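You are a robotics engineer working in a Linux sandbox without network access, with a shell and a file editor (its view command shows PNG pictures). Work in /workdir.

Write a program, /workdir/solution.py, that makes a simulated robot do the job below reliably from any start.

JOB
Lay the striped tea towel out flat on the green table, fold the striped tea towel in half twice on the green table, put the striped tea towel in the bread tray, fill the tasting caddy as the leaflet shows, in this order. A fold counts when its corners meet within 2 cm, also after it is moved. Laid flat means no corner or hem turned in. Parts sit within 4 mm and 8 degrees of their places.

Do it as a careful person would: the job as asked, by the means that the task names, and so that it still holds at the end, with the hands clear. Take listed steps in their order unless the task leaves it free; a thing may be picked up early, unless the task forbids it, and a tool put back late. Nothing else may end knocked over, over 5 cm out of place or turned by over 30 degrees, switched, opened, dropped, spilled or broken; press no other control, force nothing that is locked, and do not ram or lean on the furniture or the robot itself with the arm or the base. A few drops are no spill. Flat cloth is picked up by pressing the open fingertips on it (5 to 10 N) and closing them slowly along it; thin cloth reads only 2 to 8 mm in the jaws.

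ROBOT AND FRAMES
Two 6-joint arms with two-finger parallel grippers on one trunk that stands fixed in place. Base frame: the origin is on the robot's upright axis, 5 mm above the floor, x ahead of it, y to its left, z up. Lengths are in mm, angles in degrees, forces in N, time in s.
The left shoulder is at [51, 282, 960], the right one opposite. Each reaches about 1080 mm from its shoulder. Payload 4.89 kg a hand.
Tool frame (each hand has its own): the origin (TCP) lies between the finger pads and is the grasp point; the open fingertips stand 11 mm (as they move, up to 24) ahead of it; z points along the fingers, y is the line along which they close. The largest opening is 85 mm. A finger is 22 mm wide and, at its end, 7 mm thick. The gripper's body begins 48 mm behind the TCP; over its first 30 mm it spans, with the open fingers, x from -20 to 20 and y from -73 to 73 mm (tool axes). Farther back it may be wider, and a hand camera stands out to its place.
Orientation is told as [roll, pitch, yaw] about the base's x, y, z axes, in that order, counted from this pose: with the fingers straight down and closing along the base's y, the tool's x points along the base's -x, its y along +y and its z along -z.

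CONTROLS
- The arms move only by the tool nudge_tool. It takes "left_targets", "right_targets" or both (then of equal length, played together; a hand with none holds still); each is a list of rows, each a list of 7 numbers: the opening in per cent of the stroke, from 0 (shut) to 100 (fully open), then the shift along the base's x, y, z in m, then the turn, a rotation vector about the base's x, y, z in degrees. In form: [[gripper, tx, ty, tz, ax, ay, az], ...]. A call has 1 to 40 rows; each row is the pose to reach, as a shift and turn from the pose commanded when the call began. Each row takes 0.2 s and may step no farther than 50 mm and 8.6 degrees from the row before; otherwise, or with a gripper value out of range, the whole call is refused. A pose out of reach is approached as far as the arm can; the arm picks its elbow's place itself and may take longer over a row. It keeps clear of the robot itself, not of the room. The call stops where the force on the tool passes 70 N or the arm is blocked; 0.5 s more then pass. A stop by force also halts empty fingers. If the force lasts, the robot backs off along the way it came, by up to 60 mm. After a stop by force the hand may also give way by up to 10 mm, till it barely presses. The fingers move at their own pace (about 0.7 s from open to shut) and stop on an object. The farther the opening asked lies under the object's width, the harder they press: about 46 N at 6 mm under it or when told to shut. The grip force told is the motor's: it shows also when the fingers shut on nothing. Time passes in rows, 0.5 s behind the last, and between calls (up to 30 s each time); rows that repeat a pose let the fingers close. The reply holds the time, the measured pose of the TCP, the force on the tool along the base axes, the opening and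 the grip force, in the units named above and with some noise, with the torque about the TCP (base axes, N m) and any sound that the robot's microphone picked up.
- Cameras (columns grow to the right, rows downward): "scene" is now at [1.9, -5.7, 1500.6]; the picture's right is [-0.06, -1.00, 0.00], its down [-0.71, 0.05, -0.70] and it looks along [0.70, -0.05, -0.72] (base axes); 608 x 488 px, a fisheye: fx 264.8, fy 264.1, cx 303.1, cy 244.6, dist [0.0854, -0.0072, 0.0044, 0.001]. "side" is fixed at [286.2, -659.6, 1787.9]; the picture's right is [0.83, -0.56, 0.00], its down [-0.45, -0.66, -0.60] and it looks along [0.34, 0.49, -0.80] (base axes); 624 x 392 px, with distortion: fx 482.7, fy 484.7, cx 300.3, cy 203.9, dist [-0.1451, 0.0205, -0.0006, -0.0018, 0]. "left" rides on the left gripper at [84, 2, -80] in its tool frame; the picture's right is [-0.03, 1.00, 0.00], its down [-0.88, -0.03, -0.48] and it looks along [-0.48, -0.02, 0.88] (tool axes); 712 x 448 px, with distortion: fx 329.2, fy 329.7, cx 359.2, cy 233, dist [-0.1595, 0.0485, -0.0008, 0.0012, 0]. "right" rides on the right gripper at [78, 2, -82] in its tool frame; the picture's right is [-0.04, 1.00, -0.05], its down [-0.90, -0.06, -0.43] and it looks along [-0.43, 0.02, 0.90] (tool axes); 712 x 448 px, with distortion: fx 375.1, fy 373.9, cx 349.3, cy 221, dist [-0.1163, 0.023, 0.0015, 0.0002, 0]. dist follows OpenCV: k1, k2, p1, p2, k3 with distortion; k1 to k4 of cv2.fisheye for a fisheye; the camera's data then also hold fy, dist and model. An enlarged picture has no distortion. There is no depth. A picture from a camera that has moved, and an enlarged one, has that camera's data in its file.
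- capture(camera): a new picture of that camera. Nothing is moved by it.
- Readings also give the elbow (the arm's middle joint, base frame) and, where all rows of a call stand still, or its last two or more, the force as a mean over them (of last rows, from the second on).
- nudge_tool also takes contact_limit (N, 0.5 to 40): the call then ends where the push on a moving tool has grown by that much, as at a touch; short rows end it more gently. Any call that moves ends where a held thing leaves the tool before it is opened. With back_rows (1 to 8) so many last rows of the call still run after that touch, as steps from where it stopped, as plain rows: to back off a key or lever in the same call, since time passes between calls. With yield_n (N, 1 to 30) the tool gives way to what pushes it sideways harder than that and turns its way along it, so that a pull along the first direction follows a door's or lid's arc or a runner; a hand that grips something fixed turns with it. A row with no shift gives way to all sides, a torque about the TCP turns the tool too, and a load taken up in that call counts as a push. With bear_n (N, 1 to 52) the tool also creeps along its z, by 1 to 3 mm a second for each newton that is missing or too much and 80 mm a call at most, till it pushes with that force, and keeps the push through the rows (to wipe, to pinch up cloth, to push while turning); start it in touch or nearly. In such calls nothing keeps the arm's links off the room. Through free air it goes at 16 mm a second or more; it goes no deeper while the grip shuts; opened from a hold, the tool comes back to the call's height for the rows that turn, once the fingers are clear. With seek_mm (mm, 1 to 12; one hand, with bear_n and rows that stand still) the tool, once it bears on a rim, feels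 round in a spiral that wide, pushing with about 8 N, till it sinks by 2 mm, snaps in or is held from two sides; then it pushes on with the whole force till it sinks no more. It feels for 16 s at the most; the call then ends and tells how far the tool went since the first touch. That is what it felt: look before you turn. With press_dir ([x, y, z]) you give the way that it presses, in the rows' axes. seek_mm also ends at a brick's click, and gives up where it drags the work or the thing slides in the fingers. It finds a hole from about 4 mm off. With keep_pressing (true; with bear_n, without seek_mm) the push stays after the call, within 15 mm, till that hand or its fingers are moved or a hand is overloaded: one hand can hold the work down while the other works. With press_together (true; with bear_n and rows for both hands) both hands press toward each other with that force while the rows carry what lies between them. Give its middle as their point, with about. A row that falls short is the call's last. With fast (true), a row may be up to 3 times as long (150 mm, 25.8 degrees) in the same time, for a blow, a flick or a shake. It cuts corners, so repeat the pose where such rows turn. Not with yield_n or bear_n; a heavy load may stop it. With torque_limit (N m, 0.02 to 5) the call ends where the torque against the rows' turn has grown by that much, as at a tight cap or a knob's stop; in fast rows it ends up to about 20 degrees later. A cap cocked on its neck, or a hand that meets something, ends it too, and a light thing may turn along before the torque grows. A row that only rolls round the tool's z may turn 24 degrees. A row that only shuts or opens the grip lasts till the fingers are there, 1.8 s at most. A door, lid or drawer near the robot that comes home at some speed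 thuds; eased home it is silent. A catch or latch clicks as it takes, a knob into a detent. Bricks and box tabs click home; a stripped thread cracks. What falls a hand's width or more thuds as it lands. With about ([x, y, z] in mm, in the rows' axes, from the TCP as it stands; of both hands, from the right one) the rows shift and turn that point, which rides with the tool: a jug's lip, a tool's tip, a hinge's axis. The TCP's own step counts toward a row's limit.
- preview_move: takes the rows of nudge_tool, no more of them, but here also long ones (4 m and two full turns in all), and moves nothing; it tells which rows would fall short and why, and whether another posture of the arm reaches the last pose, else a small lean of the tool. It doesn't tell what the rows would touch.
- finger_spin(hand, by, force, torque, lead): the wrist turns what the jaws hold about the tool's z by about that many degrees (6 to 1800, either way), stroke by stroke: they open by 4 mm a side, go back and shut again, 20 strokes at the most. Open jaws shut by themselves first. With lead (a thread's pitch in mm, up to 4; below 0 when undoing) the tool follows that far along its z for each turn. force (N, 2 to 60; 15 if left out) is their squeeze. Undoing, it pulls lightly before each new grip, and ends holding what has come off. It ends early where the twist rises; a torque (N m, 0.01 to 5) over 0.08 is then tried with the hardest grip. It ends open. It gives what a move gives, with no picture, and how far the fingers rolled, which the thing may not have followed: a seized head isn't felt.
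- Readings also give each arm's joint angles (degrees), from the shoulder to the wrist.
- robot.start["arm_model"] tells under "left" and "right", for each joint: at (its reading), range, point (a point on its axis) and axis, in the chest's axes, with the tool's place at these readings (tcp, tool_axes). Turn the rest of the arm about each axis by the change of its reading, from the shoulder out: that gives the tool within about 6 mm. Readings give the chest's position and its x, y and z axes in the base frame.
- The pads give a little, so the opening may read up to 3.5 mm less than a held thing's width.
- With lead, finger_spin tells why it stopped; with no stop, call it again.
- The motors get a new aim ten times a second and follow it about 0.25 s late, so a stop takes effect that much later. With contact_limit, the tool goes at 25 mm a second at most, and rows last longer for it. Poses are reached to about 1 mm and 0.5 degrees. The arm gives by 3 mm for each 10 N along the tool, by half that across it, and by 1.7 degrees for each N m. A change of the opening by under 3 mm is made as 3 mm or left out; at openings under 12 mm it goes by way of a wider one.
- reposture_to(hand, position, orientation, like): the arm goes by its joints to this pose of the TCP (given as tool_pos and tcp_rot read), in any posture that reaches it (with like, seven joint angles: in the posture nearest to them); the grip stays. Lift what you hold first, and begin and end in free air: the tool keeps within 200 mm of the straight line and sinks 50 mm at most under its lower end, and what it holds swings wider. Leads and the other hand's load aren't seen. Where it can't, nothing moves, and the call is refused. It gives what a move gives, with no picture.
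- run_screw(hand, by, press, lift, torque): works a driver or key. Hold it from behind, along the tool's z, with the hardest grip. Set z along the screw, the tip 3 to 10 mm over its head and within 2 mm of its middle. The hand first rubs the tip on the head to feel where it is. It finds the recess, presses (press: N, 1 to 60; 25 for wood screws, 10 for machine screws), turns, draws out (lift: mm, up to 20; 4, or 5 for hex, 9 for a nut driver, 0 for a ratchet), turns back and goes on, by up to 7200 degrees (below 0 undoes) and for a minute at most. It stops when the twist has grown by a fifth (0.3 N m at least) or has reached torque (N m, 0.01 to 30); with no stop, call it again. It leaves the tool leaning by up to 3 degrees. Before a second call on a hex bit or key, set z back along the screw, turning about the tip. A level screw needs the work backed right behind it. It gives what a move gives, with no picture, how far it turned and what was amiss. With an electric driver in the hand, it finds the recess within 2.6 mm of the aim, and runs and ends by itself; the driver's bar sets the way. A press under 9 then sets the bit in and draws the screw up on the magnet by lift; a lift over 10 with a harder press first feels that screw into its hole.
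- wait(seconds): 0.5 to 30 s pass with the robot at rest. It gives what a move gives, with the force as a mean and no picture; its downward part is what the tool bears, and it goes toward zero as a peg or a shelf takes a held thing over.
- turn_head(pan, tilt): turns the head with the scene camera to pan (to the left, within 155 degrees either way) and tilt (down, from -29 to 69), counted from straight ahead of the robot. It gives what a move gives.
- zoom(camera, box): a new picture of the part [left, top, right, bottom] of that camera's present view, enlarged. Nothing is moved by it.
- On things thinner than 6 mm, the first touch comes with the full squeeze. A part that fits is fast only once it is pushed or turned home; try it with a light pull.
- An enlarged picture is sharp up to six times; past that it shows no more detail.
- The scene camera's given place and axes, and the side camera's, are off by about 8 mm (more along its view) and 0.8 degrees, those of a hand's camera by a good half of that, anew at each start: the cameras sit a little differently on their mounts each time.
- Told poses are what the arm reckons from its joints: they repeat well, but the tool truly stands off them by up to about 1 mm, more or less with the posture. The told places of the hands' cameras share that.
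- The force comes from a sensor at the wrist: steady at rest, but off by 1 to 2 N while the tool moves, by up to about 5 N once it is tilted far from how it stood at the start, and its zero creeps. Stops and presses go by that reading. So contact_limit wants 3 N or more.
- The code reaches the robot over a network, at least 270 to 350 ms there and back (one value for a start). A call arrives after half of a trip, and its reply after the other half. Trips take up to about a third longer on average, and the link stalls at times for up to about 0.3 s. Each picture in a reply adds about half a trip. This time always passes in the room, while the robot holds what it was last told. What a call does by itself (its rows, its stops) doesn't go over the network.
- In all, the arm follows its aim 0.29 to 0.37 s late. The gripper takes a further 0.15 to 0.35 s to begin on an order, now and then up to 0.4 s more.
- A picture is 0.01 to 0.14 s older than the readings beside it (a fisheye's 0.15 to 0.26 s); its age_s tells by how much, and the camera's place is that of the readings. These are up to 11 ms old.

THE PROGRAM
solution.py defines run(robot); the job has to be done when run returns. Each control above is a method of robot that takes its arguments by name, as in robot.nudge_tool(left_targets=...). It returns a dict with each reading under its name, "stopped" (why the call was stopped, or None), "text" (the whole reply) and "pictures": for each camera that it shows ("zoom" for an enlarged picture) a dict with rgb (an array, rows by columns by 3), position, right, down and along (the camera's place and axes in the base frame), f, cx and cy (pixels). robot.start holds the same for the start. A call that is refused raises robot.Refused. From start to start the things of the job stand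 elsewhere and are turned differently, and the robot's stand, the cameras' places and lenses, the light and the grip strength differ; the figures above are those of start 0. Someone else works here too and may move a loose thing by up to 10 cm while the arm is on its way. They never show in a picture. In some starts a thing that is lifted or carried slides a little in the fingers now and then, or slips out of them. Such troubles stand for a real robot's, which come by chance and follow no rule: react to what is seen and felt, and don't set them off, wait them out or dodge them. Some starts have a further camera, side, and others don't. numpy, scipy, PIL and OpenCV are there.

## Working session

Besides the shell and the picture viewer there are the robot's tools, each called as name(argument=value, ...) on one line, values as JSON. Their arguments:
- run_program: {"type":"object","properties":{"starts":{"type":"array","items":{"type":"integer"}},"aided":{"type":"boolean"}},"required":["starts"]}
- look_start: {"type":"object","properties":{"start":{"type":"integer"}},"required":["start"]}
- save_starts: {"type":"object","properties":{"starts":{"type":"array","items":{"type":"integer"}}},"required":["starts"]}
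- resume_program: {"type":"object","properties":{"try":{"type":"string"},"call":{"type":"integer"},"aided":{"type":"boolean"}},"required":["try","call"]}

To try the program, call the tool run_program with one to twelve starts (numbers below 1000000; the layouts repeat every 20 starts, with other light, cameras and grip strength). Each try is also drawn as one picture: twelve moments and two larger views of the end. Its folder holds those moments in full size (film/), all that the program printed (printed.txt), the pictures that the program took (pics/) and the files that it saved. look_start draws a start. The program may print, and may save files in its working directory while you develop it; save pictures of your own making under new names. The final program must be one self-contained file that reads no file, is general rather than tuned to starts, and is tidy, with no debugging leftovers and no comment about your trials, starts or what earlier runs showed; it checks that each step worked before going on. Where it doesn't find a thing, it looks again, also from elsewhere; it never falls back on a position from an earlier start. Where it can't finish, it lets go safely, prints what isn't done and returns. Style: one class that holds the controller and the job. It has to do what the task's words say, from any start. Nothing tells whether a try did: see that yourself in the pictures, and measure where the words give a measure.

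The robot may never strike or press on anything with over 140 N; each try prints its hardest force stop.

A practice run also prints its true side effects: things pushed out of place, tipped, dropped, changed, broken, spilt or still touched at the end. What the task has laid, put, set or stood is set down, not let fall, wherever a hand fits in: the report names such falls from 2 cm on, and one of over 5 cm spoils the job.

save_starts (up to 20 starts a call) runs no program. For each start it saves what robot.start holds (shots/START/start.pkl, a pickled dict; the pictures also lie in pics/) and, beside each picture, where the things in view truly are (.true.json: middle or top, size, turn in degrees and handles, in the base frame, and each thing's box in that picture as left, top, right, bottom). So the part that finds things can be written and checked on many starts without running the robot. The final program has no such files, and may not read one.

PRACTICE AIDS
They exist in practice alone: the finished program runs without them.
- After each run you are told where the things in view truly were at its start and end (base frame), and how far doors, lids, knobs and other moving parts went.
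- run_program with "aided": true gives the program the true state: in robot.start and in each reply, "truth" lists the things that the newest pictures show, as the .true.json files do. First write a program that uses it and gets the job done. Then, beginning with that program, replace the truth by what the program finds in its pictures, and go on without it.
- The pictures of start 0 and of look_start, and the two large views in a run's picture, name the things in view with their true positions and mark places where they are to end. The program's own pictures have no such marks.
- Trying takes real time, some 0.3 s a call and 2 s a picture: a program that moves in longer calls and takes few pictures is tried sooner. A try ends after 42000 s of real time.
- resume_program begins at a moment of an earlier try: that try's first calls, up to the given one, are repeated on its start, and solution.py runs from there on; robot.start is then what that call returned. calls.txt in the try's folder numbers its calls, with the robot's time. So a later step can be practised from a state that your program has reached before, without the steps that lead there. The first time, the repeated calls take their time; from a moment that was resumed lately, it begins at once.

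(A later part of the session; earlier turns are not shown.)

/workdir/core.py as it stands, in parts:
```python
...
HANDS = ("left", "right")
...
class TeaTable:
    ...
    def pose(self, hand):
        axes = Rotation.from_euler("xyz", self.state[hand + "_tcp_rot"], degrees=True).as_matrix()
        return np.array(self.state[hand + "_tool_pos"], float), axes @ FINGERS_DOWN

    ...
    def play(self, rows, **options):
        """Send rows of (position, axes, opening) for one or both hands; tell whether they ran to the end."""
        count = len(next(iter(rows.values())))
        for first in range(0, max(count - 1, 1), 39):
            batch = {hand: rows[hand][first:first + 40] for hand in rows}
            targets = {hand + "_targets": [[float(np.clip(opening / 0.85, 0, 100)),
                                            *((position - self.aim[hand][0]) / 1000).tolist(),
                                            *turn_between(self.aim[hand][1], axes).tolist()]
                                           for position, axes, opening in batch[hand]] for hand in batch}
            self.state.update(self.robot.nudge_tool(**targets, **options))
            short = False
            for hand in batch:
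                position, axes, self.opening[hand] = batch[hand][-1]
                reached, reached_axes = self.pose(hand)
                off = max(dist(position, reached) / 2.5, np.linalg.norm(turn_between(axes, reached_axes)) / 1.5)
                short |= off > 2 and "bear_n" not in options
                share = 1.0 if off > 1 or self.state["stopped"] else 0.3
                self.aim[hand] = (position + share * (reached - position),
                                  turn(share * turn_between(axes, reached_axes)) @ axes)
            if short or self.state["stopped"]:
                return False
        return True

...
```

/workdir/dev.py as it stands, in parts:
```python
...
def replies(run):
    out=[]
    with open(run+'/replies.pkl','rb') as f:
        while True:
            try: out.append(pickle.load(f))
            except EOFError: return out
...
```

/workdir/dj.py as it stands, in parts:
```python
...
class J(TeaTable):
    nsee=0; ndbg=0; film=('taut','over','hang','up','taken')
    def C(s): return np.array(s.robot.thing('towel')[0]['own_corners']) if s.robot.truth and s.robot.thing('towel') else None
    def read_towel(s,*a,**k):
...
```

View /workdir/v/a.png

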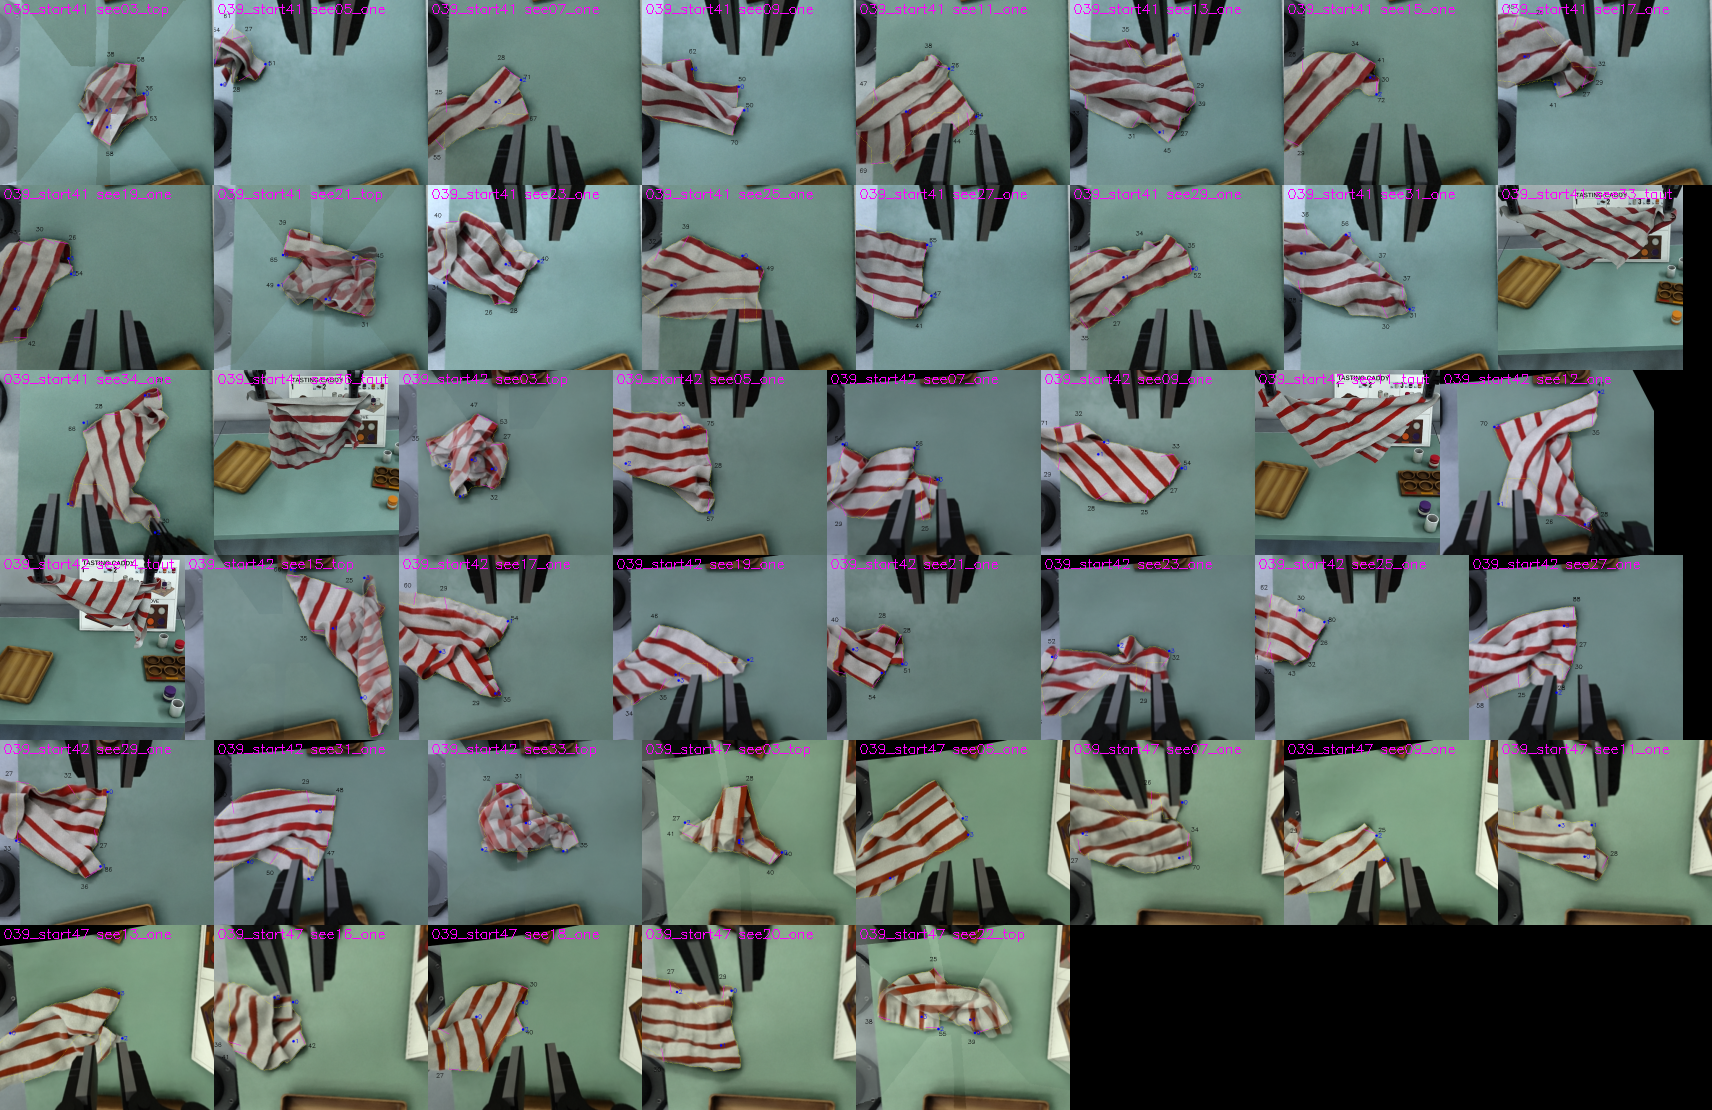

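```bash
cd /workdir && cat > t19.py <<'E'
from dj import *
import sys
for d in sorted(glob.glob('runs/'+sys.argv[1]+'*')):
    out=[];C=None;shown=False
    for n,kw,r in replies(d):
        for t in r.get('truth') or []:
            if 'own_corners' in t and 'towel' in t['name']: C=np.array(t['own_corners'])
        if n=='nudge_tool' and 'bear_n' in kw:
            for h in HANDS:
                if h+'_targets' in kw and kw[h+'_targets'][-1][0]==0 and kw[h+'_targets'][0][0]>0:
                    if not shown and d.endswith('0'): print(kw['bear_n'],[round(x[0]) for x in kw[h+'_targets']]); shown=True
                    D=np.linalg.norm(C[:,:2]-r[h+'_tool_pos'][:2],axis=1); k=np.argsort(D)
                    out.append(f"{r[h+'_finger_gap']}({k[0]}:{D[k[0]]:.0f},{D[k[1]]:.0f})")
    print(d[5:],' '.join(out))
E
python3 t19.py 009; python3 t19.py 039; grep -h "^#" runs/039_start40/log.txt | sed -n 70,90p | cut -c1-150
```

```text
7 [47, 47, 47, 47, 47, 47, 0, 0]
009_start0 6.5(0:32,55) 3.6(3:24,76) 4.9(0:6,87) 2.0(2:34,69) 2.9(3:29,183)
7 [47, 47, 47, 47, 47, 47, 0, 0]
009_start10 1.9(0:38,79) 2.8(2:21,104) 2.5(3:9,187) 1.9(0:30,104) 3.1(3:14,174)
009_start12 2.4(0:31,102) 2.4(3:61,93) 4.9(0:20,190) 2.8(2:25,56) 2.4(1:14,172)
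009_start27 4.4(0:30,76) 6.4(3:90,109) 2.8(0:68,72) 2.0(3:23,165) 3.6(0:22,69) 6.8(2:9,116) 2.4(3:16,127)
009_start28 5.9(0:38,55) 5.9(3:63,85) 1.1(3:4,148) 3.3(0:28,95) 0.7(2:27,33) 3.7(3:25,34) 3.0(3:16,70) 3.0(1:93,117) 1.9(1:31,196) 0.0(0:26,147) 0.0(0:33,143) 0.0(0:42,140)
009_start38 4.1(0:30,74) 3.1(3:51,92) 3.1(0:14,84) 2.4(2:20,162) 2.4(3:21,175) 1.9(3:6,270) 0.0(1:7,275) 0.5(1:33,254) 1.9(1:22,239)
10 [47, 47, 47, 47, 47, 47, 47, 47, 38, 29, 21, 0, 0]
039_start40 2.9(1:17,77) 1.9(2:55,167) 1.9(1:47,75) 1.6(3:50,193) 6.7(1:48,124) 3.5(3:31,52) 2.9(1:41,98) 2.4(2:47,60) 2.4(0:47,200) 2.9(0:44,83) 1.9(2:34,103) 2.9(0:45,103) 2.9(2:41,59) 2.4(0:39,54) 1.6(2:37,145) 1.9(1:42,187) 2.4(3:7,97) 2.9(1:50,110)
039_start41 3.5(3:42,71) 3.5(1:38,63) 2.4(3:35,48) 2.4(1:45,76) 2.4(3:38,112) 1.9(1:99,138) 2.7(3:20,40) 3.2(1:67,114) 3.5(3:21,51) 4.1(0:40,113) 2.4(2:24,31) 3.5(1:35,46) 2.7(2:28,128) 1.6(0:35,115) 2.4(2:50,195) 5.1(1:63,123)
039_start42 7.0(3:40,94) 2.3(1:51,164) 2.0(2:21,86) 2.0(0:28,141) 2.0(3:44,150) 2.0(2:52,111) 2.7(0:49,118) 2.7(2:88,91) 1.6(0:43,57) 3.1(2:49,59) 2.0(0:37,42) 2.0(3:4,166) 2.7(1:46,153) 7.0(3:1,165) 4.3(1:43,75)
039_start43 2.4(0:35,51) 2.4(2:22,93) 0.0(1:52,115) 2.4(1:63,110) 4.0(2:37,84) 4.4(0:33,109) 2.9(2:76,142) 2.4(0:43,68) 7.3(2:27,154) 3.5(0:17,73) 2.4(3:110,150) 2.9(2:33,65) 3.5(0:40,41) 7.9(3:19,128) 7.3(0:20,57) 1.5(3:36,118) 7.3(0:51,100)
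039_start44 2.8(0:71,80)
039_start47 2.7(0:27,52) 1.9(2:32,43) 1.9(1:21,113) 2.4(2:53,82) 1.9(0:7,75) 0.0(3:47,100) 2.7(3:55,111) 1.9(1:16,93) 3.2(3:35,73) 1.9(1:16,156) 1.9(3:19,48)
#70 nudge_tool t=181.4 real=278 L[32] [900.1, 7.6, 1238.8] [-40, 6, 86] F[-0.4, -0.4, -0.1] g2.4 
#71 nudge_tool t=188.8 real=308 L[31] [474.1, 109.4, 818.7] [0, 0, 88] F[0.2, -0.1, 0.1] g2.4 
#72 nudge_tool t=193.7 real=327 R[19] [784.6, -96.6, 1040.3] [0, 0, 88] F[-0.2, -0.1, -0.3] g13.6 
#73 capture t=None real=330 right pic29 TRUE [[463, 188, 784], [486, 39, 604], [733, -73, 736], [731, 121, 752]] open 0.45 top 818.0
#74 nudge_tool t=197.4 real=344 R[9] [683.5, -78.7, 882.8] [0, 0, 99] F[0.0, 1.1, -0.6] g40.3 
#75 capture t=None real=346 right pic30 TRUE [[463, 188, 784], [486, 39, 604], [733, -73, 736], [731, 121, 752]] open 0.45 top 818.0
#76 nudge_tool t=200.6 real=358 R[6] [695.2, -41.3, 770.0] [0, 0, 99] F[-0.4, -0.2, -0.5] g40.3 
#77 nudge_tool t=206.6 real=385 R[13] [696.0, -40.6, 760.6] [-1, 0, 99] F[0.3, 1.0, 11.2] g1.9 {'bear_n': 10, 'press_dir': [0, 0, -1]}
#78 nudge_tool t=212.3 real=411 L[22] [644.4, 129.8, 1208.7] [0, 0, 88] F[-0.1, -0.2, 0.3] g2.4 R[22] [634.6, -103.7, 1202.7] [0, 0, 88] F[0.5, 0.4, -
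#79 nudge_tool t=214.1 real=419 L[3] [643.8, 100.2, 1259.4] [0, 5, 88] F[-0.3, 0.0, 0.2] g2.4 R[3] [637.5, -74.0, 1259.7] [1, -6, 88] F[-0.3, 0.0, -1.
#80 nudge_tool t=216.4 real=428 L[3] [643.7, 100.3, 1259.6] [0, 5, 88] F[-0.4, 0.0, 0.1] g60.0 
#81 nudge_tool t=220.8 real=443 L[17] [479.8, 530.2, 1069.8] [0, 0, 0] F[-0.4, -0.8, -0.1] g84.8 
#82 nudge_tool t=222.2 real=448 R[1] [637.5, -74.1, 1259.6] [1, -6, 88] F[-0.3, -0.8, -0.4] g1.9 
#83 nudge_tool t=226.2 real=462 R[14] [899.3, 1.1, 1239.1] [-40, -8, 91] F[-0.3, 0.5, 0.0] g1.9 
#84 nudge_tool t=233.6 real=489 R[31] [466.8, -70.5, 819.0] [0, 0, 88] F[0.0, 0.0, -0.4] g1.9 
#85 nudge_tool t=238.4 real=505 L[19] [789.3, 106.2, 1043.6] [0, 0, -92] F[-0.3, 0.2, 0.5] g13.6 
#86 capture t=None real=506 left pic31 TRUE [[738, 8, 736], [678, 90, 736], [482, -126, 798], [541, 56, 633]] open 0.3 top 809.0
#87 nudge_tool t=242.1 real=516 L[9] [662.5, 71.5, 882.4] [0, 0, -50] F[0.3, 0.2, 0.7] g40.8 
#88 capture t=None real=517 left pic32 TRUE [[738, 8, 736], [678, 90, 736], [482, -126, 798], [541, 56, 633]] open 0.3 top 809.0
#89 nudge_tool t=245.3 real=526 L[6] [684.4, 36.7, 770.2] [0, 0, -52] F[-0.5, 0.2, 0.7] g40.8 
#90 nudge_tool t=255.1 real=564 L[13] [684.9, 36.1, 760.1] [0, 0, -52] F[-0.9, -1.7, 10.4] g1.9 {'bear_n': 10, 'press_dir': [0, 0, -1]}
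```

```bash
cd /workdir && ls && wc -l src/*.py && cat src/a_head.py src/d_towel.py
```

```text
__pycache__
cal5.pkl
core.py
dev.py
dj.py
e.py
exp.py
fake.py
lib0.py
m.py
mont.py
pics
runs
s.sh
shots
solution.py
src
src_old
start0
story.py
t1.py
t10.py
t11.py
t12.py
t13.py
t14.py
t15.py
t16.py
t17.py
t18.py
t19.py
t2.py
t3.py
t4.py
t5.py
t6.py
t7.py
t8.py
t9.py
v
var
  156 src/a_head.py
   57 src/b_calib.py
  193 src/c_things.py
  124 src/d_towel.py
  194 src/m_motion.py
  237 src/n_survey.py
  116 src/p_parts.py
  170 src/q_cloth.py
  319 src/r_towel.py
  187 src/s_fold.py
 1753 total
"""Lay a tea towel flat, fold it twice, put it in the bread tray and fill the tasting caddy.

Lengths are in mm and angles in degrees, in the base frame, unless a name says otherwise.
"""
import functools
import itertools

import cv2
import numpy as np
from scipy import ndimage, optimize
from scipy.spatial.transform import Rotation

STEPS = ("lay the towel flat", "fold it twice", "put it in the bread tray", "fill the tasting caddy")
HANDS = ("left", "right")
SIDE = {"left": 1.0, "right": -1.0}
OTHER = {"left": "right", "right": "left"}
UP = np.array([0.0, 0.0, 1.0])
FINGERS_DOWN = np.diag([-1.0, 1.0, -1.0])
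CELL = 2.5
LEVELS = np.array([3.0, 26.0, 36.0, 56.0, 90.0, 130.0, 175.0, 240.0, 330.0])


class Trouble(Exception):
    """A step of the job could not be done."""


# ---------------------------------------------------------------- geometry

def unit(v):
    v = np.asarray(v, float)
    return v / max(np.linalg.norm(v), 1e-9)


def dist(a, b):
    return float(np.linalg.norm(np.asarray(a, float) - b))


def heading(angle):
    return np.array([np.cos(np.radians(angle)), np.sin(np.radians(angle))])


def bearing(v):
    return float(np.degrees(np.arctan2(v[1], v[0])))


def across(v):
    return np.array([-v[1], v[0]])


def wrap(angle, period=360.0):
    return (angle + period / 2) % period - period / 2


def at(xy, z):
    """Points of the plane, put at a height."""
    xy = np.asarray(xy, float)[..., :2]
    return np.concatenate([xy, np.broadcast_to(z, xy.shape[:-1])[..., None]], axis=-1)


def turn(rotvec):
    return Rotation.from_rotvec(rotvec, degrees=True).as_matrix()


def turn_between(a, b):
    return Rotation.from_matrix(b @ a.T).as_rotvec(degrees=True)


def attitude(yaw=0.0, lean=0.0, toward=0.0):
    """Tool axes: fingers down and turned by yaw, then leant so that they point toward a bearing."""
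    return turn(-lean * at(across(heading(toward)), 0.0)) @ turn(yaw * UP) @ FINGERS_DOWN


def raised(hold, height):
    """A hold (see TeaTable.hold) that is so much higher."""
    return hold + height * np.eye(6)[2]


def tip_reach(opening):
    """How far the fingertips stand ahead of the TCP."""
    return float(np.interp(opening, [0, 35, 55, 70, 85], [24.0, 23.5, 20.5, 16.5, 11.0]))


@functools.lru_cache(64)
def finger_balls(opening):
    """Both fingers as balls (x, y, z, radius) in the tool frame."""
    half, tip = opening / 2, tip_reach(opening)
    shape = [(6, half + 4, tip - 5, 5.5), (5, half + 6, tip - 18, 7), (4, half + 9, tip - 32, 10),
             (0, half + 18, tip - 50, 18), (0, 38 + 0.18 * opening, -60, 22)]
    return np.unique([(a * x, b * y, z, r) for x, y, z, r in shape for a in (1, -1) for b in (1, -1)], axis=0)


# ---------------------------------------------------------------- cameras

def project(view, points):
    """Pixels of base-frame points; points that the lens cannot see land far outside the picture."""
    q = (np.asarray(points, float) - view["origin"]) @ view["axes"].T
    depth = np.maximum(q[..., 2], 1e-6)
    x, y = q[..., 0] / depth, q[..., 1] / depth
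    r2 = np.minimum(x * x + y * y, 1e4)
    k = view["dist"]
    if view["fisheye"]:
        r = np.sqrt(r2) + 1e-12
        t = np.arctan(r)
        gain = t * np.polyval([k[3], k[2], k[1], k[0], 1.0], t * t) / r
        u, v = x * gain, y * gain
    else:
        gain = np.polyval([k[4], k[1], k[0], 1.0], r2)
        u = x * gain + 2 * k[2] * x * y + k[3] * (r2 + 2 * x * x)
        v = y * gain + k[2] * (r2 + 2 * y * y) + 2 * k[3] * x * y
    pixels = np.stack([u, v], axis=-1) * view["focal"] + view["centre"]
    return np.where((r2 > (30.0 if view["fisheye"] else 3.0))[..., None], -1e4, pixels)


def rays(view, pixels):
    """Unit directions, in the base frame, of pixels."""
    pixels = np.asarray(pixels, float).reshape(-1, 1, 2)
    lens = np.diag([*view["focal"], 1.0])
    lens[:2, 2] = view["centre"]
    if view["fisheye"]:
        flat = cv2.fisheye.undistortPoints(pixels, lens, view["dist"])
    else:
        flat = cv2.undistortPointsIter(pixels, lens, view["dist"], None, None, (cv2.TERM_CRITERIA_COUNT, 30, 0))
    directions = at(flat[:, 0], 1.0) @ view["axes"]
    return directions / np.linalg.norm(directions, axis=1, keepdims=True)


def make_view(picture, error=np.zeros(6)):
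    """A picture with its camera model; error is the mount's shift and turn in the camera's axes."""
    axes = np.array([picture["right"], picture["down"], picture["along"]], float)
    return {"rgb": np.asarray(picture["rgb"], np.uint8),
            "origin": np.asarray(picture["position"], float) + error[:3] @ axes,
            "axes": turn(error[3:]) @ axes,
            "focal": np.array([picture["f"], picture.get("fy", picture["f"])], float),
            "centre": np.array([picture["cx"], picture["cy"]], float),
            "dist": np.asarray(picture.get("dist", np.zeros(5)), float),
            "fisheye": picture.get("model") == "fisheye"}


def sample(view, points, image=None):
    """What the picture shows at a 2-D array of base-frame points, and which of them it covers."""
    image = view["rgb"] if image is None else image
    pixels = project(view, points).astype(np.float32)
    seen = np.all((pixels >= 0) & (pixels <= np.array(image.shape[1::-1]) - 1), axis=-1)
    if "hidden" in view:
        seen &= cv2.remap(view["hidden"], pixels, None, cv2.INTER_NEAREST) == 0
    return cv2.remap(image, pixels, None, cv2.INTER_LINEAR), seen


def grid(low, high, step=1.0):
    """Plane points of a map whose columns run along x and whose rows run along y."""
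    return np.stack(np.meshgrid(np.arange(low[0], high[0], step), np.arange(low[1], high[1], step)), axis=-1)


def ball_gap(a, b):
    """The least distance between two sets of balls (x, y, z, radius)."""
    return float((np.linalg.norm(a[:, None, :3] - b[:, :3], axis=-1) - a[:, None, 3] - b[:, 3]).min())


# ---------------------------------------------------------------- the towel in pictures

TOWEL_LENGTH, TOWEL_WIDTH = 415.0, 285.0
STRIPE_PITCH, STRIPE_WIDTH = 47.5, 13.0
NAP = 5.0         # height of the cloth's face over the table
PINCH = 40.0      # opening from which the fingers gather cloth
INSET = 40.0      # distance of a pinch from the hems; a nearer one would curl the corner
HIGH = 450.0      # height at which the towel hangs free from two hands
WIDEST = 370.0    # span that leaves a diagonal just slack
OVERHANG = 26.0   # how far a hem is slid over the table's edge to be gripped
EDGE_LEAN = 48.0  # lean of the hand that grips it there


def tips(mask):
    """The convex points of an outline in a 1 mm map, as (point, bearing into the cloth, angle)."""
    line = ndimage.gaussian_filter1d(outline(mask), 1.5, axis=0, mode="wrap")
    back, on = (np.roll(line, shift, axis=0) - line for shift in (20, -20))
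    first, second = (np.degrees(np.arctan2(v[:, 1], v[:, 0])) for v in (back, on))
    angle = (second - first) % 360
    peaks = np.flatnonzero((angle == ndimage.minimum_filter1d(angle, 25, mode="wrap")) & (angle < 168))
    return [(line[k], first[k] + angle[k] / 2, angle[k]) for k in peaks]


def match_corner(cloth, red, point, inward):
    """How well a tip looks like a true corner, with stripes along one hem, and the bearing of its short hem."""
    along, over = np.meshgrid(np.arange(-10.0, 38, 4), np.arange(-11.0, 58, 2))
    inside = (along > 0) & (over > 0)
    nearness = np.exp(-np.hypot(along, over) / 45)
    apexes = point + grid((-4, -4), (5, 5), 2).reshape(-1, 2)
    matches = []
    for red_hem, side, swing in itertools.product((True, False), (1, -1), range(-24, 25, 6)):
        stripe = inside & ((over if red_hem else -over) % STRIPE_PITCH < STRIPE_WIDTH)
        long, short = inward + swing - side * 45, inward + swing + side * 45
        spots = apexes[:, None] + (along[..., None] * heading(long) + over[..., None] * heading(short)).reshape(-1, 2)
        has_cloth, has_red = (cv2.remap(image, spots.astype(np.float32), None, cv2.INTER_LINEAR) for image in (cloth, red))
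        likeness = 1.0
        for region, seen in ((along < 0, 1 - has_cloth), (over < 0, 1 - has_cloth), (stripe, has_red),
                             (inside & ~stripe, has_cloth * (1 - has_red))):
            weights = (region * nearness).ravel()
            likeness = likeness * (seen @ weights) / weights.sum()
        matches.append((float(likeness.max()), short))
    return max(matches)


def quadrangle(mask):
    """The corners of the four straight lines that an outline follows best."""
    line = outline(mask)
    corners = cv2.boxPoints(cv2.minAreaRect(line)).astype(float)
    for _ in range(2):
        sides = []
        for a, b in zip(corners, np.roll(corners, -1, axis=0)):
            along, off = placed(line - a, 0.0, -bearing(b - a)).T
            near = line[(abs(along / dist(a, b) - 0.5) < 0.45) & (abs(off) < 40)]
            sides.append(cv2.fitLine(near if len(near) > 5 else np.float32([a, b]), cv2.DIST_L1, 0, 0.01, 0.001)[:, 0])
        normals = [np.array([across(side[:2]) for side in pair]) for pair in zip(np.roll(sides, 1, axis=0), sides)]
        corners = np.array([np.linalg.lstsq(n, [n[0] @ a[2:], n[1] @ b[2:]], rcond=None)[0]
                            for n, a, b in zip(normals, np.roll(sides, 1, axis=0), sides)], float)
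    return corners


def hem_point(towel, inside, direction):
    """Where a straight way from a point inside leaves the cloth."""
    line, cloth = along_line(towel, "mask", inside, inside + 300 * direction)
    return line[np.argmax(cloth < 0.5)]


def skew(corners):
    """By how much a quadrangle is out of square; below 0 where the diagonal from corner 1 to 3 is the shorter."""
    a, b, c, d = corners
    return wrap(bearing(c + d - a - b) + 90 - bearing(a + d - b - c), 180)


def read_tips(mask, red, low):
    """The tips of the towel's outline, each with the spot inside it at which it can be pinched."""
    margin = ndimage.distance_transform_edt(mask)
    inside = np.argwhere(margin >= min(24, margin.max()))[:, ::-1]
    found = []
    for point, inward, angle in tips(mask):
        likeness, short = match_corner(mask.astype(np.float32), red, point, inward)
        spot = inside[np.linalg.norm(inside - point - 1.37 * INSET * heading(inward), axis=1).argmin()]
        found.append({"point": low + point, "spot": low + spot, "angle": angle, "likeness": likeness, "short": short})
    return found


def stripe_hull(mask, red, depth):
    """The cloth before the table's edge, which is told from the floor by its stripes only."""
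    stripes = ndimage.binary_propagation(red & mask & (depth < 30), mask=red & (depth < 30))
    hull = np.zeros(mask.shape, np.uint8)
    if (stripes & (depth < 0)).any():
        cv2.fillConvexPoly(hull, cv2.convexHull(np.int32(np.argwhere(stripes)[:, ::-1])), 1)
    return (hull > 0) & (depth < 5)


def cloth_points(towel, margin=0):
    """The points of the table that the towel covers, so far inside its outline."""
    return towel["low"] + np.argwhere(shrink(towel["mask"], margin))[:, ::-1]


def along_line(towel, layer, start, end):
    """The points of a line, and what one of the towel's maps holds there."""
    line = np.linspace(start, end, int(dist(start, end)) + 2)
    return line, cv2.remap(towel[layer].astype(np.float32), np.float32([line - towel["low"]]), None, cv2.INTER_LINEAR)[0]


def near_hem(towel, ahead):
    """The left and the right corner of a short hem that lies open toward the robot, or None."""
    cloth, hems = towel["low"] + outline(towel["mask"]), []
    for left, right in itertools.permutations([tip["point"] for tip in towel["tips"] if tip["angle"] < 135], 2):
        along, inward = unit(right - left), across(unit(right - left))
        if (0.8 < dist(left, right) / TOWEL_WIDTH < 1.15 and inward @ heading(ahead) > 0.8
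                and ((cloth - left) @ inward).min() > -22):
            ends = left + 25 * inward - 8 * along, right + 25 * inward + 8 * along
            stripes = ndimage.label(ndimage.uniform_filter1d(along_line(towel, "red", *ends)[1], 5) > 0.3)[1]
            if stripes >= 5 and along_line(towel, "mask", *ends)[1].mean() > 0.85:
                hems.append((left, right))
    return max(hems, key=lambda hem: dist(*hem), default=None)


def side_lengths(corners):
    """The lengths of a quadrangle's left and right side, and of its near and far side."""
    a, b, c, d = corners
    return np.array([[dist(a, d), dist(b, c)], [dist(a, b), dist(d, c)]])
```

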